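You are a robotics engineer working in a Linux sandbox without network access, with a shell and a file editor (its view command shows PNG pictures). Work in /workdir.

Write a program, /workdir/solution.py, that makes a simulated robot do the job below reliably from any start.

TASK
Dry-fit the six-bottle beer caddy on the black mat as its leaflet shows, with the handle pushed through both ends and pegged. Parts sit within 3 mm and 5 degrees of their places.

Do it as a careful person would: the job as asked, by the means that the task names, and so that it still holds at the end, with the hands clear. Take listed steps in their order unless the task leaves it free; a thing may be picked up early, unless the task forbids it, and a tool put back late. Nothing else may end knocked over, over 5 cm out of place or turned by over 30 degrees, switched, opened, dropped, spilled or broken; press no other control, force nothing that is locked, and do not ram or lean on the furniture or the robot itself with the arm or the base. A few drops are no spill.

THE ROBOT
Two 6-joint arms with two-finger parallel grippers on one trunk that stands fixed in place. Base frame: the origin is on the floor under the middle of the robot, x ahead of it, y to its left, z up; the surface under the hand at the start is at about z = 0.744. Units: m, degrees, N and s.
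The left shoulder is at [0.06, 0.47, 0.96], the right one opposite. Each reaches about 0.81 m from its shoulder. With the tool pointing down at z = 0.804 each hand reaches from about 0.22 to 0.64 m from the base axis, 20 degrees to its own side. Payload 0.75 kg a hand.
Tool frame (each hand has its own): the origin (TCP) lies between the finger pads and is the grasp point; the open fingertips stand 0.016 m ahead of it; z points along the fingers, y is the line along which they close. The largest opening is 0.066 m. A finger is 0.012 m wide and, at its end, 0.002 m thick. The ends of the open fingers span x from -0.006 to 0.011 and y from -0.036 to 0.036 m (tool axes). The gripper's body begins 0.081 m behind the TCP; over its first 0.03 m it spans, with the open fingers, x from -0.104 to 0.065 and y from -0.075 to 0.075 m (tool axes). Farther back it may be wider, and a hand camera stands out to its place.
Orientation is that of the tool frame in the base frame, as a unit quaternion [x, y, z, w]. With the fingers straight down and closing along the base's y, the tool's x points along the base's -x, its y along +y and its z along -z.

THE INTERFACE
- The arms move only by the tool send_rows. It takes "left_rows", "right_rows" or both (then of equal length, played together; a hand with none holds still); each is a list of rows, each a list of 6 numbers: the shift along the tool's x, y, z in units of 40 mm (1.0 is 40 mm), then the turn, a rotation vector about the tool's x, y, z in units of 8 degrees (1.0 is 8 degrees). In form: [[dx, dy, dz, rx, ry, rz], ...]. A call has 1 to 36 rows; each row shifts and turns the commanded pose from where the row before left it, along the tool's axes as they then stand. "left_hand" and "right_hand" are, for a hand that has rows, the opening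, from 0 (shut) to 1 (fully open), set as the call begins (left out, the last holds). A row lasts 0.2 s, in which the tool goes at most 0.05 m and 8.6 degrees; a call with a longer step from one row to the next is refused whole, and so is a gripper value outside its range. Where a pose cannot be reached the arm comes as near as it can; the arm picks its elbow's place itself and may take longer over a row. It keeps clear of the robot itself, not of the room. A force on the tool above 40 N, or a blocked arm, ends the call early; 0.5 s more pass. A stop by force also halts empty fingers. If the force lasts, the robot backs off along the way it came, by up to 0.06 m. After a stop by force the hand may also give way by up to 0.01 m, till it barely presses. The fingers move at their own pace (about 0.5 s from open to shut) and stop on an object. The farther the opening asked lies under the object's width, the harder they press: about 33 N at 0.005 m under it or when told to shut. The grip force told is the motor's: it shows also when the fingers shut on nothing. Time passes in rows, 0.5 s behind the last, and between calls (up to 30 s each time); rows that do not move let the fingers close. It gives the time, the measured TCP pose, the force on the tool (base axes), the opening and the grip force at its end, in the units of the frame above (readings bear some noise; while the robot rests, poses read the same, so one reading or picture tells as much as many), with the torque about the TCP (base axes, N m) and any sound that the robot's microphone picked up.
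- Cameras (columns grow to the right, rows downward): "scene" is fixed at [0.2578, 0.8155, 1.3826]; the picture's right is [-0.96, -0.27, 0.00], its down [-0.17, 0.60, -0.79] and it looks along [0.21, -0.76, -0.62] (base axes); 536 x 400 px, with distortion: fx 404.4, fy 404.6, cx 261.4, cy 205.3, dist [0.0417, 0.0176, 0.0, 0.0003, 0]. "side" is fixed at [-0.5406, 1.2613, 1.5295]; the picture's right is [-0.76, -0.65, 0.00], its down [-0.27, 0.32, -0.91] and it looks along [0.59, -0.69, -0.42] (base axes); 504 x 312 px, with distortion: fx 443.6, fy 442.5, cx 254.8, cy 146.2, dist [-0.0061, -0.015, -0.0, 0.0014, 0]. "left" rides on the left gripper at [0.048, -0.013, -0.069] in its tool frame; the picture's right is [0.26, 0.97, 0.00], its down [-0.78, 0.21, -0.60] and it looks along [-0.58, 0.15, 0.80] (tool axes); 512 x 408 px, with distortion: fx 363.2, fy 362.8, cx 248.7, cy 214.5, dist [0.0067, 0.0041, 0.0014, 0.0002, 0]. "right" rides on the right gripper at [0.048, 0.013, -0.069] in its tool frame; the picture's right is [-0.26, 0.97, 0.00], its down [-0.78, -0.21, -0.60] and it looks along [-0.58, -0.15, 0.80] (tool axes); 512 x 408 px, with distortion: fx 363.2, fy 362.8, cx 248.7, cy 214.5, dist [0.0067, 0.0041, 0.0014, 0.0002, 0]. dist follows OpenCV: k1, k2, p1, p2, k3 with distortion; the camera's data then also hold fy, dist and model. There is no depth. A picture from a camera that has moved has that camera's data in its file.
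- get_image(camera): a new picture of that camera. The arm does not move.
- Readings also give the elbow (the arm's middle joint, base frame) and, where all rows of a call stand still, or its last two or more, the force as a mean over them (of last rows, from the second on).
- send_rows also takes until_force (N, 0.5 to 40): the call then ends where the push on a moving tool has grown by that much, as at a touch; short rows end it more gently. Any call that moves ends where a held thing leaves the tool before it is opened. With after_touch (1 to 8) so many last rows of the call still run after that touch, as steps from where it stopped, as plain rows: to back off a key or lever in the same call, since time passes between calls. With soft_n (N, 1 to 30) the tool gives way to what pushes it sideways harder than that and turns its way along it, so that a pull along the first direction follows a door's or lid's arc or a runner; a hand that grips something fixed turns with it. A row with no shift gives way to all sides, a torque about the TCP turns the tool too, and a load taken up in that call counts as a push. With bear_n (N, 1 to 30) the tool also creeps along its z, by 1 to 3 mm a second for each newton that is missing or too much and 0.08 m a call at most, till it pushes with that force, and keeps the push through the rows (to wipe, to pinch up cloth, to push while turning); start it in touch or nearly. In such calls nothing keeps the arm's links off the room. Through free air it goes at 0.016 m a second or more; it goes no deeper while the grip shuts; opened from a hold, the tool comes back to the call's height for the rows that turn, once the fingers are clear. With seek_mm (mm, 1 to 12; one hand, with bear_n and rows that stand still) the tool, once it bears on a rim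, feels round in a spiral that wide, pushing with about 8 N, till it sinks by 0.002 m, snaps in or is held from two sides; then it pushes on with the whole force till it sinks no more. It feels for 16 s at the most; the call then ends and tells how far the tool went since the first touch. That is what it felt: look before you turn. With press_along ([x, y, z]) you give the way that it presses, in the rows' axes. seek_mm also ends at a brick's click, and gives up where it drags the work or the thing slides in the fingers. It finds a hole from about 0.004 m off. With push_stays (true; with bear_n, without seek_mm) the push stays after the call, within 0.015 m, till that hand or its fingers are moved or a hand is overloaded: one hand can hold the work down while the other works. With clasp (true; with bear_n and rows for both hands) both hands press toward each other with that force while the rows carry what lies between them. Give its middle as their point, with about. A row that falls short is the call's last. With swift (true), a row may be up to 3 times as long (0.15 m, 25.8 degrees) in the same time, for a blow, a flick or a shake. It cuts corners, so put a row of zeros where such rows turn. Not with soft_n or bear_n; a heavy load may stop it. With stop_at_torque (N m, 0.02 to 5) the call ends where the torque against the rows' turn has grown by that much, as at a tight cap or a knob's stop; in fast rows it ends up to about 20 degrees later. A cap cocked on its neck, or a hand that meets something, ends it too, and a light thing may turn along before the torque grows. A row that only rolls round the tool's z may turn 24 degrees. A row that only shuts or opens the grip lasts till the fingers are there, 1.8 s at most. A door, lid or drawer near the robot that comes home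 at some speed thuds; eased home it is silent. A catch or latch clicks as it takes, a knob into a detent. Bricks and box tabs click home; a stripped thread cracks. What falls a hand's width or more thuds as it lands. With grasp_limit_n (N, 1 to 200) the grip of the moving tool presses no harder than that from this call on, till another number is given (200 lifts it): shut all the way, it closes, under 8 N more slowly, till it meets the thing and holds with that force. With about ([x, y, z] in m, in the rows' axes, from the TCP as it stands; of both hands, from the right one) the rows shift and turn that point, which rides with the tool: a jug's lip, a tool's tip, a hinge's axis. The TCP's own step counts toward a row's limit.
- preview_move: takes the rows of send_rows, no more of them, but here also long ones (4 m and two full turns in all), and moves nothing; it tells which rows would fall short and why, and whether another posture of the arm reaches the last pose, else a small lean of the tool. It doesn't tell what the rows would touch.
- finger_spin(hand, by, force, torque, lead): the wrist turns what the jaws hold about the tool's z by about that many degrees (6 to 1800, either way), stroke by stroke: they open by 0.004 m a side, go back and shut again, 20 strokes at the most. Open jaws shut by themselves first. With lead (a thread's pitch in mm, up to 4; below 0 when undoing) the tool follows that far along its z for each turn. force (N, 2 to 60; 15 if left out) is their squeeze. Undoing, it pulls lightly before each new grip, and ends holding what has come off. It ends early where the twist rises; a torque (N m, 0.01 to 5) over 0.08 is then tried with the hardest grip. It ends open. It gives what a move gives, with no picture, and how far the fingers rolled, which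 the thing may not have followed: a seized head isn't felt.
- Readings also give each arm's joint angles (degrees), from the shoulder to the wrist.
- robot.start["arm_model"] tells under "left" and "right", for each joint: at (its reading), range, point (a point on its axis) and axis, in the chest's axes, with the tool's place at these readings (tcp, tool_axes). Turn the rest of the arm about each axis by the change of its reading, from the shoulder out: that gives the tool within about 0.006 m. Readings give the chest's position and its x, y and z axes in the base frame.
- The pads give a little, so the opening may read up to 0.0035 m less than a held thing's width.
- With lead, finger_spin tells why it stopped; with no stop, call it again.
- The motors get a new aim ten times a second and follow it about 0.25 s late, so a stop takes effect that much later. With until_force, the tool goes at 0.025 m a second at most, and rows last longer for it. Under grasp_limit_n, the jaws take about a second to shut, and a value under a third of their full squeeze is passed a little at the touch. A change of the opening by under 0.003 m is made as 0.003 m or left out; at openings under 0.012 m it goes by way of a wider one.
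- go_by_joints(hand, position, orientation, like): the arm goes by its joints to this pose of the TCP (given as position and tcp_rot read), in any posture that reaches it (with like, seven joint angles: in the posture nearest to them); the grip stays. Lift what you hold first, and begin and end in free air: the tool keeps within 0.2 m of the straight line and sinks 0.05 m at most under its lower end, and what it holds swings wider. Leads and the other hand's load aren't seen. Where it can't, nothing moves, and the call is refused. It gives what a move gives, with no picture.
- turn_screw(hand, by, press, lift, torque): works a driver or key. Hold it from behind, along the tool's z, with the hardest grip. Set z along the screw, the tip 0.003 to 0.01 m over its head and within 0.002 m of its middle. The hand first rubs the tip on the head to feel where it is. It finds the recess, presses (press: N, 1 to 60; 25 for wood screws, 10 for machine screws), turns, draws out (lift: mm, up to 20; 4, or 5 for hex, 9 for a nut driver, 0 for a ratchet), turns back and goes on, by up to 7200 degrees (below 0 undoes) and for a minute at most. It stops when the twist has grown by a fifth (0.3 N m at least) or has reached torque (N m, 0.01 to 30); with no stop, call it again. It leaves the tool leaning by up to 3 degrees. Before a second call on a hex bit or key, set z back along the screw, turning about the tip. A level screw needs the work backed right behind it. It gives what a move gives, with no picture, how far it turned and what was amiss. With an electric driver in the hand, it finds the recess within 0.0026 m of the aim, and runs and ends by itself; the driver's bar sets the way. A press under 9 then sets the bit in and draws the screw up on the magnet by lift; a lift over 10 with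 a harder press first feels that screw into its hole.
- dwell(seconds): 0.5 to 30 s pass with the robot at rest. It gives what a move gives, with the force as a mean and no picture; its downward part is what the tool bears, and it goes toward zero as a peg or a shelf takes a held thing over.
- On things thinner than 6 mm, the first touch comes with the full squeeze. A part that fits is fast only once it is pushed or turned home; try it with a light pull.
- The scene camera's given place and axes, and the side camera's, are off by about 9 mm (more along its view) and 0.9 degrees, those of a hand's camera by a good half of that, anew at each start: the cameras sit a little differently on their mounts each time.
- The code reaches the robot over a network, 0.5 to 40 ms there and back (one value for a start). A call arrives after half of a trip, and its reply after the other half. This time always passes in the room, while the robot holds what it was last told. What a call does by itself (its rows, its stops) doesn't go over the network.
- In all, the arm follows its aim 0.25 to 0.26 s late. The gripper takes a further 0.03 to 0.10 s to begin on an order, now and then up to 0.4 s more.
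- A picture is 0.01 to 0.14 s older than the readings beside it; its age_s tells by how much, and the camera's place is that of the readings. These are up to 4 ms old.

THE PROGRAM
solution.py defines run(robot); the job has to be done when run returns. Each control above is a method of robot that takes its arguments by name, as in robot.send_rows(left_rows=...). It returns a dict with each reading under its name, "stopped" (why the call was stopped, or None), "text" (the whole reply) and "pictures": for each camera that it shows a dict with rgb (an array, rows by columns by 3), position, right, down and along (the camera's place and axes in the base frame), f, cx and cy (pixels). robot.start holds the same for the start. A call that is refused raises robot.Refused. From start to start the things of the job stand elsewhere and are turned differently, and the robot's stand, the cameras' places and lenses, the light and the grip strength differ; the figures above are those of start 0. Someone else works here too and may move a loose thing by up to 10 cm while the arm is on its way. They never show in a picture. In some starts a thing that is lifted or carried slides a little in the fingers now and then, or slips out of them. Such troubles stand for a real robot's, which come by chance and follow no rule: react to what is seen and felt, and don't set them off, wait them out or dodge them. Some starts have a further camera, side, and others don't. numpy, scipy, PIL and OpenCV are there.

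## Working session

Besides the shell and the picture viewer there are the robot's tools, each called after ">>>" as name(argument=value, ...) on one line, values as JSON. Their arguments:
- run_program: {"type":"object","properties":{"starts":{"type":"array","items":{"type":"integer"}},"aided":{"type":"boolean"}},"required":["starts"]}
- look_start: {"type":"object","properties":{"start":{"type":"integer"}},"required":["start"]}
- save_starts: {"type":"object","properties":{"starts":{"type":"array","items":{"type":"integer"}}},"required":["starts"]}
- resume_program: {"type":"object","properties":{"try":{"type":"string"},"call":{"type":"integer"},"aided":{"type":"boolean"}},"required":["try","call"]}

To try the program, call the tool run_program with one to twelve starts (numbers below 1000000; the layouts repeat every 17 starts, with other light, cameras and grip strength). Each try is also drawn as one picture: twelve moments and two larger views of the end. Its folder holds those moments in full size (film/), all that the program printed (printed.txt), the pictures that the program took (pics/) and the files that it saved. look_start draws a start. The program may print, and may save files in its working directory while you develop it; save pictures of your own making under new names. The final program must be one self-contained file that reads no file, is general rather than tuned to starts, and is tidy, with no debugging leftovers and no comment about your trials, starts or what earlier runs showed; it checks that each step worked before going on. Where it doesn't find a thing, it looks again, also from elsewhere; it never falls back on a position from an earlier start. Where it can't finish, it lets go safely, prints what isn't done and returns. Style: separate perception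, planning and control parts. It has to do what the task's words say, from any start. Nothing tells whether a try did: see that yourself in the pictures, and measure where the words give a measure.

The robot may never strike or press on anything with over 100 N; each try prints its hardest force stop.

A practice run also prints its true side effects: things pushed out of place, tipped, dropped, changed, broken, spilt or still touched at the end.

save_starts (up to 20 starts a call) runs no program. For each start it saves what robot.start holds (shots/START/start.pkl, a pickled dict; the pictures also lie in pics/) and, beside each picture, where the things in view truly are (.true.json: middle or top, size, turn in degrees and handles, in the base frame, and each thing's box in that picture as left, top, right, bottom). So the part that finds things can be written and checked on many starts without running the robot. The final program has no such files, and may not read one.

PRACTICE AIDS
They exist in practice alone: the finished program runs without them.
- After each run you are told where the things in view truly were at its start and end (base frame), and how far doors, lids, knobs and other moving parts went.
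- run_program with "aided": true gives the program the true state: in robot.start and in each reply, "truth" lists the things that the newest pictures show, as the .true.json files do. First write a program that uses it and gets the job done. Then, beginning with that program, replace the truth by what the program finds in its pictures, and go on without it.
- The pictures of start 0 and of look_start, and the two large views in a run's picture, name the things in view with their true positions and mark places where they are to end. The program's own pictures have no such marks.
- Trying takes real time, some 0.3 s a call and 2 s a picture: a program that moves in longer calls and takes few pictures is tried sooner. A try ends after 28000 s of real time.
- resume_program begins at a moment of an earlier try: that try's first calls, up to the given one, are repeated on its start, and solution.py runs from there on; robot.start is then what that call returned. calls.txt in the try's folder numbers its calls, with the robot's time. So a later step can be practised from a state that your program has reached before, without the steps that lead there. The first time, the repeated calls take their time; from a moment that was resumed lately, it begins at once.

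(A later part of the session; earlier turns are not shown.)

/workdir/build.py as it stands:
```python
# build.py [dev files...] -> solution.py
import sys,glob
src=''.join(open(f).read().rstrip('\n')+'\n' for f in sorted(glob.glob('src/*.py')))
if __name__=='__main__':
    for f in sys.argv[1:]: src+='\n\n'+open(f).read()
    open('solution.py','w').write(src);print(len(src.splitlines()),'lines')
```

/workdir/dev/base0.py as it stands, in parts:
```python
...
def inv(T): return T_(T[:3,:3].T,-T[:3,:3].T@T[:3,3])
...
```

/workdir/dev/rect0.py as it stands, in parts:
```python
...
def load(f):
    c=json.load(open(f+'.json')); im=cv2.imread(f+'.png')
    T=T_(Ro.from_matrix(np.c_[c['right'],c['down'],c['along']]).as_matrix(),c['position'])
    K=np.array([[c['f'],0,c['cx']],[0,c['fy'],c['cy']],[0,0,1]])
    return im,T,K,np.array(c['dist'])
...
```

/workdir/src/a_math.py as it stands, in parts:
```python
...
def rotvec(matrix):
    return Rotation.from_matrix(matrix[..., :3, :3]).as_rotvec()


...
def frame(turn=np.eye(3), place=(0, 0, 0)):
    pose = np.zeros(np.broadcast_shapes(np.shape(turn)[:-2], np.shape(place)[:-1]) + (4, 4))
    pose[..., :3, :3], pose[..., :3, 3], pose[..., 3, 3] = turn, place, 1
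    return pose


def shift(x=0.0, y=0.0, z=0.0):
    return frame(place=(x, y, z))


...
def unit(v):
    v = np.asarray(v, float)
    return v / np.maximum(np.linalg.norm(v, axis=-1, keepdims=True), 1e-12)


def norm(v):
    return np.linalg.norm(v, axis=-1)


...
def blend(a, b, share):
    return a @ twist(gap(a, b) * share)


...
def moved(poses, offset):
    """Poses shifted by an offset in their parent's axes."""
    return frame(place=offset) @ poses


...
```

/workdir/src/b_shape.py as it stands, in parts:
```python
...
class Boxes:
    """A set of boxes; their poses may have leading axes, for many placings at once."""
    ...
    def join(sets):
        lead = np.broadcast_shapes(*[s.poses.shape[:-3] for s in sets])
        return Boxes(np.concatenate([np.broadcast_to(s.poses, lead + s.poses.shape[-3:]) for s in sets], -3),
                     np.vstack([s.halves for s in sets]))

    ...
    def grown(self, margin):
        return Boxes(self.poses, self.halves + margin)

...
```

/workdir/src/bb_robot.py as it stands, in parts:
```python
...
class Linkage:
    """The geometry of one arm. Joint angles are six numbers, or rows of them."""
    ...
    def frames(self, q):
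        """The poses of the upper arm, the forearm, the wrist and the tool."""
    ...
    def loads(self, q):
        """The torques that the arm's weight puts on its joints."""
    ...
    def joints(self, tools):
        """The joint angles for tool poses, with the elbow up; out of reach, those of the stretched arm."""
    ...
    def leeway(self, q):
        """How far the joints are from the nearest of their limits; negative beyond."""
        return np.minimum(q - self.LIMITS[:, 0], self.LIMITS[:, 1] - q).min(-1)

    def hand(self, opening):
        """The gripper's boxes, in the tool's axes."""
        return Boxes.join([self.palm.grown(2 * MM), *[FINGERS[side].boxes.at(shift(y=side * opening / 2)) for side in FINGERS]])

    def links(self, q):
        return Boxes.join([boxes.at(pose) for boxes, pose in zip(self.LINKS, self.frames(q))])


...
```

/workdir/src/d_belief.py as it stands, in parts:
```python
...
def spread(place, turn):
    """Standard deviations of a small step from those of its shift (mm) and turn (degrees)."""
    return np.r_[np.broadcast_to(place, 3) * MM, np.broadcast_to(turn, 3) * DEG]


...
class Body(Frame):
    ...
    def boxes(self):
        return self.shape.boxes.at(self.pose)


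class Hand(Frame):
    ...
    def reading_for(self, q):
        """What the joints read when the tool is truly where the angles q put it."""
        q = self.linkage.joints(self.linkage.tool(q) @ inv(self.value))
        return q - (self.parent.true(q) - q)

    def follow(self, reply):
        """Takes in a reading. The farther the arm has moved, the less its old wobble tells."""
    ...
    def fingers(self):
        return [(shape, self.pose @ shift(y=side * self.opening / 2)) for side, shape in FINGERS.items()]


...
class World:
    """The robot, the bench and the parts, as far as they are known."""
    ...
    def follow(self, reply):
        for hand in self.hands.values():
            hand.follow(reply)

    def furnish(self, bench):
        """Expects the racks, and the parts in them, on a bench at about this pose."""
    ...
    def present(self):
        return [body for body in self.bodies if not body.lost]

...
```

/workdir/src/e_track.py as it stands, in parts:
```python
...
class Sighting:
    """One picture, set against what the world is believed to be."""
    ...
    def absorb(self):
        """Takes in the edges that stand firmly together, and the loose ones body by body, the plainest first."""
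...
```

```bash
cd /workdir && cat > src/g_space.py <<'E'


# ---------------------------------------------------------------- planning: free space and ways through it

class Trouble(Exception):
    """A step did not work out."""


class Space:
    """What one arm, with what it carries, has to keep clear of."""

    SWEEP = np.array([0.65, 0.65, 0.5, 0.22, 0.3, 0.16])  # about how far each joint moves the hand, m per radian
    SAFE = 25 * MM

    def __init__(self, world, hand, opening=None, load=None, ignored=(), others=None):
        """load: (part, its pose in the tool's axes); others: boxes in the place of the other arm."""
        self.linkage = hand.linkage
        self.gripper = hand.linkage.hand(hand.opening if opening is None else opening)
        self.load = load and load[0].shape.boxes.at(load[1])
        self.sweep = self.SWEEP + (norm(self.load.poses[:, :3, 3]) + norm(self.load.halves)).max() * 0.6 if load else self.SWEEP
        ignored = [*ignored, load and load[0]]
        things = [body.boxes.grown(world.slack(body)) for body in world.present() if body not in ignored]
        bench = Boxes.join([TABLE, SURROUNDINGS.grown(5 * MM)]).at(world.bench.pose)
        self.obstacles = Boxes.join([TRUNK, bench, *things, *([self.arm_of(world.other(hand))] if others is None else others)])

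    @staticmethod
    def arm_of(hand, q=None, opening=None, margin=8 * MM):
        q = hand.q if q is None else q
        gripper = hand.linkage.hand(hand.opening if opening is None else opening)
        return Boxes.join([hand.linkage.links(q).grown(margin), gripper.at(hand.linkage.tool(q)).grown(margin)])

    def clearance(self, q, enough=SAFE):
        """The least gap that the arm and its load keep; -1 beyond the joints' limits."""
        upper, fore, wrist, tool = self.linkage.frames(q)
        upper, fore, wrist = (boxes.at(pose) for boxes, pose in zip(Linkage.LINKS, (upper, fore, wrist)))
        carried = Boxes.join([self.gripper, self.load] if self.load else [self.gripper]).at(tool)
        out = np.minimum(Boxes.join([fore, wrist, carried]).clearance(self.obstacles, enough), carried.clearance(upper, enough))
        if self.load:
            out = np.minimum(out, self.load.at(tool).clearance(fore, enough))
        return np.where(self.linkage.leeway(q) < 0, -1, out)

    def reach(self, tools, enough=SAFE):
        """For rows of tool poses that follow each other: the joint angles, and the least clearance of each row."""
        q = self.linkage.joints(tools)
        good = np.all(self.linkage.leeway(q) > 0, -1) & np.all(np.abs(np.diff(q, axis=-2)) < 40 * DEG, (-1, -2))
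        clear = np.full(good.shape, -1.0)
        if good.any():
            clear[good] = self.clearance(q[good], enough).min(-1)
        return q, clear

    def length(self, a, b):
        return norm((b - a) * self.sweep)

    def route(self, start, goal):
        """Corners of a free way in joint space. Near its ends the way may be as narrow as they are."""
        ends = np.array([start, goal])
        floors = np.minimum(self.clearance(ends), self.SAFE)
        if floors[1] < 0:
            raise Trouble("the goal is not free")
        floors = floors - 0.3 * np.abs(floors) - 0.2 * MM
        rng = np.random.default_rng(0)

        def free_part(a, b):
            """The last free point on the line from a to b."""
            line = np.linspace(a, b, int(self.length(a, b) / 0.012) + 2)[1:]
            needed = np.minimum((floors + 0.12 * self.length(line[:, None], ends)).min(1), self.SAFE)
            for first in range(0, len(line), 24):
                blocked = np.flatnonzero(self.clearance(line[first:first + 24]) < needed[first:first + 24])
                if len(blocked):
                    return line[first + blocked[0] - 3] if first + blocked[0] >= 3 else a
            return b

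        def joined(a, b):
            return np.array_equal(free_part(a, b), b)

        def escape(end):
            """A point up from an end, or back along its fingers."""
            tool = self.linkage.tool(end)
            away = unit(rng.uniform(0, 1) * EZ - rng.uniform(0, 1) * tool[:3, 2] + rng.normal(0, 0.25, 3))
            return self.linkage.joints(moved(tool, away * rng.uniform(0.03, 0.2)))

        if joined(start, goal):
            return [start, goal]
        trees = [[(end, None)] for end in ends]

        def grow(tree, aim):
            near = int(np.argmin(self.length(np.array([node for node, _ in tree]), aim)))
            new = free_part(tree[near][0], aim)
            if not np.array_equal(new, tree[near][0]):
                tree.append((new, near))
            return np.array_equal(new, aim)

        def branch(tree):
            nodes, k = [], len(tree) - 1
            while k is not None:
                nodes.append(tree[k][0])
                k = tree[k][1]
            return nodes

        for turn in range(1500):
            side = turn % 2
            if turn < 8 or rng.random() < 0.4:
                aim = escape(trees[side][rng.integers(len(trees[side]))][0])
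            else:
                aim = start + (goal - start) * rng.random() + rng.normal(0, min(0.25 + turn / 150, 1), 6) * [0.6, 0.6, 0.6, 1, 1, 1]
            size = len(trees[side])
            grow(trees[side], np.clip(aim, *(self.linkage.LIMITS + [0.01, -0.01]).T))
            if len(trees[side]) > size and grow(trees[1 - side], trees[side][-1][0]):
                return self.shortened(branch(trees[0])[::-1] + branch(trees[1])[1:], joined, rng)
        raise Trouble("no free way was found")

    def shortened(self, corners, joined, rng):
        for turn in range(16):
            k = 0
            while turn % 5 == 0 and k < len(corners) - 2:
                if joined(corners[k], corners[k + 2]):
                    del corners[k + 1]
                else:
                    k += 1
            if len(corners) > 2:
                k = rng.integers(1, len(corners) - 1)
                cut = corners[k] + (corners[k + rng.choice([-1, 1])] - corners[k]) * rng.uniform(0.2, 0.7)
                if joined(corners[k - 1], cut) and joined(cut, corners[k + 1]):
                    corners[k] = cut
        return corners

    def paced(self, corners):
        """Joint angles for each row along a way: slowly where it is narrow, with a rest at each corner."""
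        rows = []
        for a, b in zip(corners, corners[1:]):
            line = np.linspace(a, b, int(self.length(a, b) / 0.01) + 3)
            tools = self.linkage.tool(line)
            pace = np.clip(self.clearance(line, 0.05)[1:] * 0.9, 0.012, 0.044)
            turned = norm(rotvec(inv(tools[:-1]) @ tools[1:]))
            time_at = np.r_[0, np.cumsum(np.maximum(norm(np.diff(tools[:, :3, 3], axis=0)) / pace, turned / (8 * DEG)) + 1e-6)]
            shares = np.interp(np.linspace(0, time_at[-1], int(time_at[-1]) + 2)[1:], time_at, np.linspace(0, 1, len(line)))
            rows += [a + (b - a) * share for share in (*shares, 1)]
        return np.array(rows)
E
cat > src/k_drive.py <<'E'


# ---------------------------------------------------------------- control: moving the soft arms

class Lead:
    """How far each joint's command has to run ahead of the joint: friction against its way, and sag."""

    def __init__(self, linkage):
        self.linkage = linkage
        self.value = np.array([[0.2, 0, 0], [0.85, -0.06, 0], [0.45, 0, 0], [0.15, 0, 0], [0.2, 0, 0], [0.2, 0, 0]]) * DEG
        self.cov = np.array([np.diag(np.square(sd)) for sd in np.array(
            [[0.1, 0, 0.05], [0.3, 0.05, 0.2], [0.2, 0.08, 0.2], [0.1, 0.4, 0.1], [0.1, 0.4, 0.1], [0.1, 0, 0.1]]) * DEG])
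        self.way = np.zeros(6)

    def terms(self, q, way):
        return np.c_[way, self.linkage.loads(q), np.ones(6)]

    def at(self, q, way):
        return np.sum(self.terms(q, way) * self.value, 1)

    def learn(self, q, way, lead, joints):
        for j, terms in zip(np.flatnonzero(joints), self.terms(q, way)[joints]):
            self.cov[j] += np.diag(np.square([0.02 * DEG, 0, 0.02 * DEG]))
            gain = self.cov[j] @ terms / (terms @ self.cov[j] @ terms + (0.12 * DEG) ** 2)
            self.value[j] += gain * np.clip(lead[j] - terms @ self.value[j], -0.5 * DEG, 0.5 * DEG)
            self.cov[j] -= np.outer(gain, terms @ self.cov[j])


class Drive:
    """Moves one arm so that its tool truly gets to where it is sent."""

    def __init__(self, robot, world, hand):
        self.robot, self.world, self.hand, self.linkage = robot, world, hand, hand.linkage
        self.lead = Lead(hand.linkage)
        self.aim = self.linkage.tool(hand.parent.read)
        self.synced = False

    def sync(self):
        """Sets the commanded pose outright, since rows only tell changes to it."""
        self.aim = self.linkage.tool(self.hand.parent.read + self.lead.at(self.hand.parent.read, np.zeros(6)))
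        reply = self.robot.go_by_joints(hand=self.hand.name, position=self.aim[:3, 3].tolist(),
                                        orientation=Rotation.from_matrix(self.aim[:3, :3]).as_quat().tolist(),
                                        like=np.insert(self.hand.parent.read / DEG, 2, 0).tolist())
        self.world.follow(reply)
        self.synced = True

    def send(self, aims, opening=None, **options):
        """Plays rows through commanded poses."""
        rows = []
        for aim in aims:
            step = gap(self.aim, aim)
            count = int(max(norm(step[:3]) / 0.049, norm(step[3:]) / (8.5 * DEG))) + 1
            for k in range(count):
                pose = blend(self.aim, aim, 1 / (count - k))
                rows.append((gap(self.aim, pose) / spread(40, 8)).tolist())
                self.aim = pose
        if opening is not None:
            options[self.hand.name + "_hand"] = float(np.clip(opening / FULL_OPEN, 0, 1))
        for first in range(0, len(rows), 36):
            reply = self.robot.send_rows(**{self.hand.name + "_rows": rows[first:first + 36]}, **options)
            self.world.follow(reply)
            if reply["stopped"]:
                self.aim, self.synced = self.linkage.tool(self.hand.parent.read), False
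                raise Trouble(f"the {self.hand.name} arm was stopped: {reply['stopped']}")

    def play(self, path, free=True):
        """Leads the joints through true angles, one set for each row."""
        begin = last = self.hand.parent.read
        command, way, aims = self.linkage.joints(self.aim), self.lead.way, []
        travelled = np.zeros(6)
        for q in path:
            read = self.hand.reading_for(q)
            moving = np.abs(read - last) > 0.035 * DEG
            turned = moving & (np.sign(read - last) != way)
            travelled = np.where(turned, 0, travelled) + np.abs(read - last) * moving
            way, last = np.where(moving, np.sign(read - last), way), np.where(moving, read, last)
            command = np.where(moving, read + self.lead.at(read, way), command)
            aims.append(self.linkage.tool(command))
        self.lead.way = way
        self.send(aims)
        read = self.hand.parent.read
        if free and self.synced:
            self.lead.learn(read, way, command - read, (travelled > 0.1 * DEG) & (np.abs(read - begin) > 0.1 * DEG))

    def travel(self, space, goal):
        """Goes through free air to the joint angles."""
        if not self.synced and space.clearance(self.hand.q) >= space.SAFE:
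            self.sync()
        self.play(space.paced(space.route(self.hand.q, goal)))

    def glide(self, poses, pace=0.008, free=True):
        """Goes in straight lines through tool poses, by so much in each row."""
        line, last = [], self.hand.pose
        for pose in poses:
            step = gap(last, pose)
            count = int(max(norm(step[:3]), norm(step[3:]) * 0.15) / pace) + 1
            line += [blend(last, pose, (k + 1) / count) for k in range(count)]
            last = pose
        self.play(self.linkage.joints(np.array(line + line[-1:])), free)

    def grip(self, opening, **options):
        self.send([self.aim], opening, **options)
E
python3 - <<'E'
s=open('/workdir/src/d_belief.py').read()
s+='''
    def other(self, hand):
        return next(each for each in self.hands.values() if each is not hand)

    def slack(self, body):
        """How much room a body is given beyond its outline."""
        return 4 * MM if body.kind is PEG and body.parent is self.bench else 0.0
'''
open('/workdir/src/d_belief.py','w').write(s)
E
cat > dev/ex4.py <<'E'
import pickle
np.set_printoptions(precision=2,suppress=True,linewidth=170)
class Rec:
    def __init__(s,robot): s.robot=robot;s.start=robot.start;s.log=[('start',{},robot.start)];s.Refused=robot.Refused
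    def __getattr__(s,n):
        def f(**k):
            t=time.time();r=getattr(s.robot,n)(**k);s.log.append((n,k,r));s.last=r;s.dt=time.time()-t;return r
        return f
def ori(yaw=0,pitch=0,roll=0): return Rotation.from_euler('ZYX',[yaw,-pitch,roll],degrees=True).as_matrix()@np.diag([-1.,1,-1])
def run(robot):
    import os
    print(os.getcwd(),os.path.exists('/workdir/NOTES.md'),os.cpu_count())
    R=Rec(robot);W=World(robot.start);W.furnish(shift(.552,-.002,.74));out=[]
    for h in HANDS: Sighting(W,h,W.pictures[h]).lay([W.hands[h]])
    for h in ('scene',*HANDS): Sighting(W,h,W.pictures[h]).absorb()
    D={h:Drive(R,W,W.hands[h]) for h in HANDS}
    def st(h,T=None):
        H=W.hands[h];q=H.parent.read;c=H.linkage.joints(D[h].aim)
        print(h,'%.1fs'%R.dt,(q/DEG).round(0),'lead',(c-q)/DEG,D[h].lead.way.astype(int),'err',None if T is None else np.r_[(H.pose[:3,3]-T[:3,3])/MM,norm(gap(T,H.pose)[3:])/DEG].round(1),'F',R.last[h+'_contact_force'])
        out.append((h,q,c,D[h].lead.way.copy()))
    try:
        for h in HANDS: D[h].sync();st(h);print(R.last['text'][:200] if h=='left' else '')
        h='left';D[h].travel(Space(W,W.hands[h]),W.hands[h].linkage.joints(frame(ori(0,10),(.3,.38,1.05))));st(h)
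        h='right';H=W.hands[h];rng=np.random.default_rng(1)
        for k in range(8):
            while True:
                T=frame(ori(rng.uniform(-90,120),rng.uniform(0,70),rng.uniform(-20,20)),rng.uniform([.35,-.2,.86],[.6,.05,1.05]));q=H.linkage.joints(T);S=Space(W,H)
                if S.clearance(q)>=0.02: break
            D[h].travel(S,q);st(h,T)
            for i in range(2): D[h].glide([T]);st(h,T)
            T=moved(T,(0,0,-.008));D[h].glide([T],.002);st(h,T)
            T=moved(T,(0,0,.008));D[h].glide([T],.004);st(h,T)
        print(D[h].lead.value/DEG)
        # stretched arm
        for x in (.62,.632,.638,.642):
            T=frame(ori(90,68,0),(x,-.125,.90));q=H.linkage.joints(T)
            D[h].travel(Space(W,H),q);st(h,T)
            for dz in (-.02,.02):
                T=moved(T,(0,0,dz));D[h].glide([T],.004);st(h,T)
    except Exception as e:
        import traceback;traceback.print_exc();print(R.last['text'])
    pickle.dump(out,open('lead.pkl','wb'))
E
python3 - <<'E'
exec(open('/workdir/dev/lib.py').read())
exec(open('/workdir/dev/ex4.py').read())
L=Linkage('right')
for x in (.62,.632,.638,.642):
    for z in (.88,.9):
        T=frame(ori(90,68,0),(x,-.125,z));print(L.joints(T)/DEG,norm(T[:3,3]-T[:3,2]*.1997-L.shoulder).round(4))
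E
python3 build.py dev/ex4.py
```

```text
[  15.93   63.46   43.21   72.22   69.44 -100.3 ] 0.5824
[ 15.93  61.54  43.1   71.51  70.07 -98.25] 0.5826
[ 15.61  68.02  33.98  70.59  71.22 -95.7 ] 0.5939
[ 15.61  66.16  33.82  69.96  71.9  -93.71] 0.5941
[ 15.46  71.2   27.53  69.58  72.47 -92.53] 0.5997
[ 15.46  69.4   27.31  68.99  73.19 -90.55] 0.5999
[ 15.36  74.36  21.14  68.66  73.72 -89.41] 0.6036
[ 15.36  72.64  20.79  68.11  74.48 -87.4 ] 0.6037
1516 lines
```

```bash
cd /workdir && sed -i 's/ori(90,68,0)/ori(90,52,0)/; s/(.62,.632,.638,.642)/(.615,.625,.63,.633)/' dev/ex4.py && python3 - <<'E'
exec(open('/workdir/dev/lib.py').read())
exec(open('/workdir/dev/ex4.py').read())
L=Linkage('right')
for x in (.615,.625,.63,.633):
    for z in (.88,.9):
        T=frame(ori(90,52,0),(x,-.125,z));print(L.joints(T)/DEG,norm(T[:3,3]-T[:3,2]*.1997-L.shoulder).round(4))
E
python3 build.py dev/ex4.py
```

```text
[ 18.68  60.57  39.54  53.04  69.11 -86.58] 0.5874
[ 18.68  59.33  38.12  52.26  70.73 -84.32] 0.5892
[ 18.37  64.89  30.95  51.86  71.96 -83.18] 0.5969
[ 18.37  64.    28.88  51.15  73.8  -80.76] 0.5987
[ 18.22  67.99  24.75  51.14  74.01 -80.74] 0.6016
[ 18.22  67.68  21.55  50.41  76.23 -77.93] 0.6034
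[ 18.13  70.88  18.95  50.54  75.91 -78.46] 0.6045
[ 18.13  72.82  11.22  49.58  79.63 -73.92] 0.6062
1516 lines
```

>>> run_program(starts=[2])

```text
start 2: the program ran to its end; ended at 77 s after 46 calls; force stops 0; side effects: none; picture: runs/007_start2/film.png
truly, at the start (base frame, m): caddy floor middle [0.552, -0.002, 0.751], turned -90.0 degrees; end panel middle [0.505, -0.332, 0.874], turned 0.0 degrees; pale slat middle [0.419, 0.395, 0.763], turned 0.0 degrees; red slat middle [0.419, 0.227, 0.763], turned 0.0 degrees; pale slat middle [0.419, 0.311, 0.763], turned 0.0 degrees; top rail middle [0.35, -0.002, 0.757], turned -90.0 degrees; short divider middle [0.505, -0.207, 0.781], turned 0.0 degrees; handle peg middle [0.466, 0.426, 0.766], turned 120.0 degrees; end panel middle [0.505, -0.395, 0.874], turned 0.0 degrees; pale slat middle [0.419, 0.353, 0.763], turned 0.0 degrees; red slat middle [0.419, 0.185, 0.763], turned 0.0 degrees; pale slat middle [0.419, 0.269, 0.763], turned 0.0 degrees; top rail middle [0.413, -0.002, 0.757], turned -88.0 degrees; short divider middle [0.505, -0.267, 0.781], turned 0.0 degrees; handle peg middle [0.676, 0.163, 0.766], turned -28.0 degrees; long divider middle [0.335, -0.292, 0.786], turned -90.0 degrees
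truly, at the end (base frame, m): caddy floor middle [0.552, -0.002, 0.751], turned -90.0 degrees; end panel middle [0.505, -0.332, 0.874], turned 0.0 degrees; pale slat middle [0.419, 0.395, 0.763], turned 0.0 degrees; red slat middle [0.419, 0.227, 0.763], turned 0.0 degrees; pale slat middle [0.419, 0.311, 0.763], turned 0.0 degrees; top rail middle [0.35, -0.002, 0.757], turned -90.0 degrees; short divider middle [0.505, -0.207, 0.781], turned 0.0 degrees; handle peg middle [0.466, 0.426, 0.766], turned 120.0 degrees; end panel middle [0.505, -0.395, 0.874], turned 0.0 degrees; pale slat middle [0.419, 0.353, 0.763], turned 0.0 degrees; red slat middle [0.419, 0.185, 0.763], turned 0.0 degrees; pale slat middle [0.419, 0.269, 0.763], turned 0.0 degrees; top rail middle [0.413, -0.002, 0.757], turned -88.0 degrees; short divider middle [0.505, -0.267, 0.781], turned 0.0 degrees; handle peg middle [0.676, 0.163, 0.766], turned -28.0 degrees; long divider middle [0.335, -0.292, 0.786], turned -90.0 degrees
err [1.  0.2 0.6 0.3] F [13.2, 14.4, 2.1]
right 0.3s [ 48.  22.  69.  25.  73. -58.] lead [ 0.07 -1.78 -0.09  0.6   0.   -0.32] [ 1 -1  1  1  1 -1] err [ 0.  -0.1  0.1  0.2] F [12.7, 14.6, 3.5]
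right 0.2s [ 48.  22.  69.  25.  73. -59.] lead [ 0.08 -0.26 -0.69  0.24 -0.25  0.19] [ 1  1 -1  1  1 -1] err [-1.   0.4  0.1  0.4] F [-10.0, -10.3, -4.6]
right 0.3s [ 48.  22.  70.  25.  71. -59.] lead [ 0.07 -0.35  0.07  0.2  -0.37 -0.08] [ 1  1  1 -1 -1 -1] err [-0.7  0.2  0.1  0.2] F [2.4, 0.8, 4.7]
right 0.2s [ 48.  22.  69.  25.  73. -58.] lead [ 0.06 -1.93 -0.53  0.18 -0.31  0.21] [ 1 -1 -1 -1  1  1] err [-0.5  0.5  0.4  0.2] F [1.0, 1.2, -7.0]
[[ 0.09  0.    0.01]
 [ 0.81 -0.1  -0.27]
 [ 0.32 -0.05 -0.09]
 [ 0.13 -0.69  0.1 ]
 [ 0.03 -0.25 -0.16]
 [ 0.09  0.    0.05]]
right 0.6s [ 20.  59.  39.  51.  70. -86.] lead [-0.09 -0.55 -0.67  0.65 -0.38 -0.17] [-1  1 -1  1 -1 -1] err [-0.8  0.1 -0.9  0.3] F [-23.7, -7.8, 1.8]
right 0.6s [ 19.  60.  39.  52.  68. -88.] lead [-0.06 -0.45  0.94  0.57 -0.81 -0.46] [-1  1  1  1 -1 -1] err [0.9 0.9 6.4 0.5] F [-1.9, -0.6, 6.2]
right 0.4s [ 20.  60.  38.  51.  69. -86.] lead [-0.07 -2.79  0.03  0.18 -0.11  0.11] [-1 -1 -1 -1  1  1] err [ 1.2  0.9 -2.8  0.3] F [13.5, 4.9, -7.0]
Traceback (most recent call last):
  File "solution.py", line 1511, in run
    D[h].travel(Space(W,H),q);st(h,T)
    ~~~~~~~~~~~^^^^^^^^^^^^^^
  File "solution.py", line 1459, in travel
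    self.play(space.paced(space.route(self.hand.q, goal)))
                          ~~~~~~~~~~~^^^^^^^^^^^^^^^^^^^
  File "solution.py", line 1291, in route
    raise Trouble("the goal is not free")
<run_path>.Trouble: the goal is not free
clock: 77.4
left_position: [0.2891, 0.373, 1.0477]
left_tcp_rot: [-0.013, 0.998, -0.029, 0.061]
left_contact_force: [0.3, 0.0, -0.5]
left_moment: [-0.03, 0.02, 0.04]
left_gripper_width: 0.0661
left_grip_force: 0.0
left_joint angles: [22.7, -25.9, 0.0, 117.9, 0.3, 80.4, 24.2]
left_elbow: [-0.0121, 0.5001, 1.256]
right_position: [0.6147, -0.1184, 0.8968]
right_tcp_rot: [0.652, -0.623, -0.295, -0.317]
right_contact_force: [13.5, 4.9, -7.0]
right_moment: [0.2, -0.15, -0.26]
right_gripper_width: 0.0661
right_grip_force: 0.1
right_joint angles: [19.5, 59.5, 0.0, 38.0, 51.4, 69.5, -86.5]
right_elbow: [0.3319, -0.3741, 1.061]
right joints allow a turn about the tool's z of: [260.0, -90.0]
the right forearm leant on something, up to 11 N
chest position: [-0.0, -0.0003, 0.9602]
chest axes: [[1.0, 0.0, 0.0], [0.0, 1.0, 0.0], [0.0, 0.0, 1.0]]
```

```bash
cd /workdir; cat runs/007_start2/printed.txt | head -60
```

```text
/workdir/runs/007_start2 True 2
left 0.4s [52. 15. 71. -0. 95. 51.] lead [ 0.   -0.48 -0.11  0.04 -0.01  0.05] [0 0 0 0 0 0] err None F [3.4, -5.4, 5.6]
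clock: 1.8
left_position: [0.328, 0.1307, 1.0509]
left_tcp_rot: [0.002, 1.0, 0.009, -0.006]
left_contact_force: [3.4, -5.4, 5.6]
left_moment: [0.21, 0.05, -0.01]
left_gripper_width: 0.0661
left_grip_f
right 0.2s [42. 12. 80.  0. 88. 42.] lead [ 0.01 -0.42  0.    0.    0.01  0.  ] [0 0 0 0 0 0] err None F [1.3, 2.3, 3.9]

left 0.4s [ 23. -26. 117.   0.  81.  24.] lead [-0.47 -0.76  0.18 -0.19 -0.41 -0.51] [-1 -1  1  1 -1 -1] err None F [7.4, -3.5, 6.1]
right 0.6s [ 46.  36.  85. -91.  38. 102.] lead [ 0.04 -0.53 -0.06 -0.34 -0.38  0.11] [ 1  1  1 -1 -1  1] err [ -2.9  -0.8 -12.8   1.3] F [0.0, -0.1, 3.9]
right 0.4s [ 45.  36.  85. -92.  37. 102.] lead [ 0.09 -2.05 -1.04 -0.17  0.22  0.14] [-1 -1 -1 -1 -1 -1] err [ 0.2 -1.4 -7.4  1.1] F [0.7, 2.3, -8.0]
right 0.2s [ 45.  35.  85. -91.  37. 102.] lead [ 0.34 -1.92 -1.24 -0.16  0.45  0.2 ] [ 1 -1 -1  1  1  1] err [ 0.5 -2.4 -1.2  0.4] F [2.0, 0.4, -7.2]
right 0.3s [ 45.  37.  85. -93.  38. 104.] lead [ 0.29 -0.45  0.05 -0.03  0.25 -0.34] [ 1  1  1 -1  1  1] err [ 1.7 -2.  -1.7  0.4] F [1.1, 0.3, 4.8]
right 0.3s [ 46.  36.  84. -91.  37. 101.] lead [ 0.21 -2.08 -0.68 -0.81  0.13  0.55] [ 1 -1 -1  1 -1 -1] err [ 0.9 -0.  -0.6  0.4] F [3.6, 2.5, -7.7]
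right 0.7s [ 52.  23.  81.  19.  53. -44.] lead [ 0.03 -2.   -0.89  0.38  0.12 -0.38] [ 1 -1 -1  1  1 -1] err [ 0.1 -0.7 -1.4  0.5] F [2.5, 2.4, -6.9]
right 0.4s [ 52.  23.  80.  19.  53. -44.] lead [-0.11 -2.   -0.38  0.59 -0.55 -0.51] [-1 -1 -1  1 -1 -1] err [0.5 0.6 1.8 0.2] F [0.5, 0.6, -5.1]
right 0.2s [ 52.  23.  81.  20.  53. -44.] lead [-0.1  -1.95  0.22  0.4  -0.17 -0.19] [-1 -1  1  1 -1 -1] err [0.6 1.  1.4 0.2] F [8.8, 12.3, -0.7]
right 0.4s [ 52.  24.  82.  20.  52. -45.] lead [-0.03 -0.3  -0.14  0.02 -0.17  0.12] [-1  1  1  1 -1 -1] err [-1.3 -0.2 -2.   0.4] F [0.8, 1.6, 4.5]
right 0.3s [ 52.  24.  81.  20.  53. -45.] lead [-0.07 -2.15 -0.59 -0.27 -0.13  0.44] [-1 -1 -1 -1  1  1] err [-1.4  1.7  0.1  0.6] F [0.7, 1.8, -6.8]
right 0.9s [ 57.  30.  88. -61.  71. 104.] lead [ 0.22 -0.25  0.07 -0.49  0.25  0.31] [ 1  1  1 -1  1  1] err [ 0.5 -1.  -0.4  0.2] F [1.8, 0.5, 3.8]
right 0.4s [ 57.  30.  88. -61.  71. 104.] lead [ 0.25 -0.27  0.05 -0.54  0.22  0.36] [ 1  1  1 -1  1  1] err [ 0.4 -1.1 -0.6  0.2] F [0.4, 0.5, 5.7]
right 0.2s [ 57.  30.  89. -61.  71. 104.] lead [ 0.26 -0.28  0.01 -0.53  0.27  0.37] [ 1  1  1 -1  1  1] err [ 0.4 -1.1 -0.8  0.2] F [1.7, -0.3, 4.2]
right 0.3s [ 57.  30.  89. -61.  70. 105.] lead [ 0.22 -0.22  0.08 -0.69 -0.16  0.51] [ 1  1  1 -1 -1  1] err [-0.1 -1.3 -0.2  0.4] F [1.1, 2.3, 5.1]
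right 0.3s [ 57.  29.  88. -61.  71. 104.] lead [ 0.13 -1.88 -0.64 -0.41 -0.1   0.22] [ 1 -1 -1  1  1 -1] err [ 0.2 -0.9  1.9  0.3] F [1.8, 1.7, -7.1]
right 0.5s [ 55.  32.  49. -21.  92.  96.] lead [-0.01 -0.24 -1.17 -0.11  0.2  -0.06] [-1  1 -1  1  1 -1] err [ 0.3 -1.1 -1.6  0.3] F [-9.3, -13.6, -6.0]
right 0.3s [ 55.  32.  48. -21.  92.  96.] lead [ 0.17 -0.43 -0.85 -0.08  0.21 -0.12] [ 1  1 -1  1  1 -1] err [ 1.2 -0.1 -1.1  0.2] F [-11.5, -16.1, -7.5]
right 0.2s [ 56.  32.  48. -21.  92.  96.] lead [ 0.13 -2.07 -0.27 -0.08 -0.    0.07] [ 1 -1 -1  1  1 -1] err [1.1 0.5 2.9 0.5] F [10.4, 15.9, 4.2]
right 0.4s [ 56.  31.  50. -21.  90.  97.] lead [ 0.13 -1.8   0.11 -0.15 -0.18  0.19] [ 1 -1  1  1 -1  1] err [ 0.2 -0.4  2.6  0.3] F [5.9, 7.6, 0.1]
right 0.3s [ 56.  32.  49. -21.  91.  96.] lead [ 0.12 -0.09 -1.46 -0.16  0.7  -0.5 ] [ 1  1 -1  1  1 -1] err [ 0.5  0.3 -1.2  0.5] F [-11.2, -16.1, -8.9]
right 1.1s [  23.   20.   80.   49.   84. -100.] lead [-0.18 -1.73  0.11  0.89 -0.17 -0.3 ] [-1 -1  1  1 -1 -1] err [-0.8  0.1  0.2  0.4] F [15.2, 6.1, 2.1]
right 0.4s [  23.   20.   80.   50.   85. -100.] lead [-0.18 -0.31  0.1   0.58 -0.22  0.04] [-1  1  1  1 -1 -1] err [-0.5  1.  -1.3  0.3] F [1.1, 1.1, 4.1]
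right 0.2s [ 23.  20.  80.  50.  85. -99.] lead [-0.21 -1.81 -0.03  0.39 -0.21 -0.26] [-1 -1  1 -1 -1  1] err [-1.3  1.  -0.   0.6] F [10.0, 4.8, -2.4]
right 0.3s [  23.   20.   81.   50.   84. -101.] lead [-0.15 -0.47  0.2   0.39 -0.35 -0.41] [-1  1  1 -1 -1 -1] err [-0.6  1.1 -1.2  0.6] F [0.7, 0.3, 5.1]
right 0.3s [  23.   20.   80.   50.   84. -100.] lead [-0.15 -1.75 -0.88  0.38  0.17  0.14] [-1 -1 -1 -1  1  1] err [-0.7  1.1  1.5  0.3] F [2.2, 1.4, -7.2]
right 0.6s [40. 32. 57. 12. 71. -1.] lead [-0.02 -0.47 -0.85  0.06 -0.13  0.11] [ 1  1 -1 -1 -1  1] err [-0.1  1.5  0.5  0.3] F [-13.8, -11.4, -4.0]
right 0.4s [40. 32. 57. 11. 71. -1.] lead [-0.25 -2.03  0.19  0.18  0.08  0.02] [-1 -1  1 -1  1  1] err [-0.8  1.1 -0.1  0.1] F [14.1, 12.4, 2.3]
right 0.2s [40. 32. 57. 11. 71. -1.] lead [-0.23 -2.02  0.08  0.35 -0.35 -0.26] [-1 -1  1  1 -1 -1] err [-1.2  0.7 -0.7  0.2] F [10.9, 10.0, 0.1]
right 0.3s [40. 32. 59. 11. 70. -1.] lead [-0.24 -1.95  0.22  0.48 -0.48 -0.33] [-1 -1  1  1 -1 -1] err [-1.   0.4  0.4  0.2] F [16.3, 12.9, 4.3]
right 0.2s [40. 32. 57. 11. 71. -1.] lead [-0.23 -1.88 -0.26  0.33 -0.35 -0.11] [-1 -1 -1  1  1  1] err [-0.6  1.4  4.5  0.3] F [6.6, 6.1, 0.1]
right 0.6s [ 44.  44.  54. -47.  69.  92.] lead [ 0.15 -0.33 -0.99 -0.49 -0.09  0.17] [ 1  1 -1 -1 -1  1] err [ 0.4 -0.8  0.8  0.1] F [-14.3, -14.4, -1.3]
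right 0.3s [ 44.  44.  54. -47.  69.  92.] lead [ 0.18 -0.28 -1.03 -0.28  0.21  0.14] [ 1  1 -1  1  1  1] err [ 0.5 -0.8  0.9  0.1] F [-11.8, -12.2, -0.1]
right 0.2s [ 44.  44.  54. -47.  69.  92.] lead [ 0.17 -0.31 -0.98 -0.29  0.19  0.14] [ 1  1 -1  1  1  1] err [ 0.5 -0.7  0.9  0.1] F [-10.8, -10.9, -0.7]
right 0.3s [ 44.  44.  55. -48.  68.  93.] lead [ 0.11 -0.23 -0.41 -0.29  0.01  0.19] [ 1  1  1 -1 -1  1] err [-0.2 -1.3 -0.2  0.4] F [2.2, 1.6, 4.6]
right 0.3s [ 44.  44.  53. -47.  70.  91.] lead [ 0.04 -2.05 -0.24 -0.14 -0.48  0.37] [ 1 -1 -1  1  1 -1] err [0.4 0.  3.6 0.4] F [-3.0, -2.3, -6.2]
right 0.9s [ 48.  22.  69.  25.  72. -58.] lead [ 0.11 -1.85  0.08  0.61 -0.01 -0.25] [ 1 -1  1  1  1 -1] err [1.  0.2 0.6 0.3] F [13.2, 14.4, 2.1]
right 0.3s [ 48.  22.  69.  25.  73. -58.] lead [ 0.07 -1.78 -0.09  0.6   0.   -0.32] [ 1 -1  1  1  1 -1] err [ 0.  -0.1  0.1  0.2] F [12.7, 14.6, 3.5]
right 0.2s [ 48.  22.  69.  25.  73. -59.] lead [ 0.08 -0.26 -0.69  0.24 -0.25  0.19] [ 1  1 -1  1  1 -1] err [-1.   0.4  0.1  0.4] F [-10.0, -10.3, -4.6]
right 0.3s [ 48.  22.  70.  25.  71. -59.] lead [ 0.07 -0.35  0.07  0.2  -0.37 -0.08] [ 1  1  1 -1 -1 -1] err [-0.7  0.2  0.1  0.2] F [2.4, 0.8, 4.7]
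right 0.2s [ 48.  22.  69.  25.  73. -58.] lead [ 0.06 -1.93 -0.53  0.18 -0.31  0.21] [ 1 -1 -1 -1  1  1] err [-0.5  0.5  0.4  0.2] F [1.0, 1.2, -7.0]
[[ 0.09  0.    0.01]
 [ 0.81 -0.1  -0.27]
 [ 0.32 -0.05 -0.09]
 [ 0.13 -0.69  0.1 ]
 [ 0.03 -0.25 -0.16]
 [ 0.09  0.    0.05]]
right 0.6s [ 20.  59.  39.  51.  70. -86.] lead [-0.09 -0.55 -0.67  0.65 -0.38 -0.17] [-1  1 -1  1 -1 -1] err [-0.8  0.1 -0.9  0.3] F [-23.7, -7.8, 1.8]
right 0.6s [ 19.  60.  39.  52.  68. -88.] lead [-0.06 -0.45  0.94  0.57 -0.81 -0.46] [-1  1  1  1 -1 -1] err [0.9 0.9 6.4 0.5] F [-1.9, -0.6, 6.2]
```

View /workdir/runs/007_start2/film.png

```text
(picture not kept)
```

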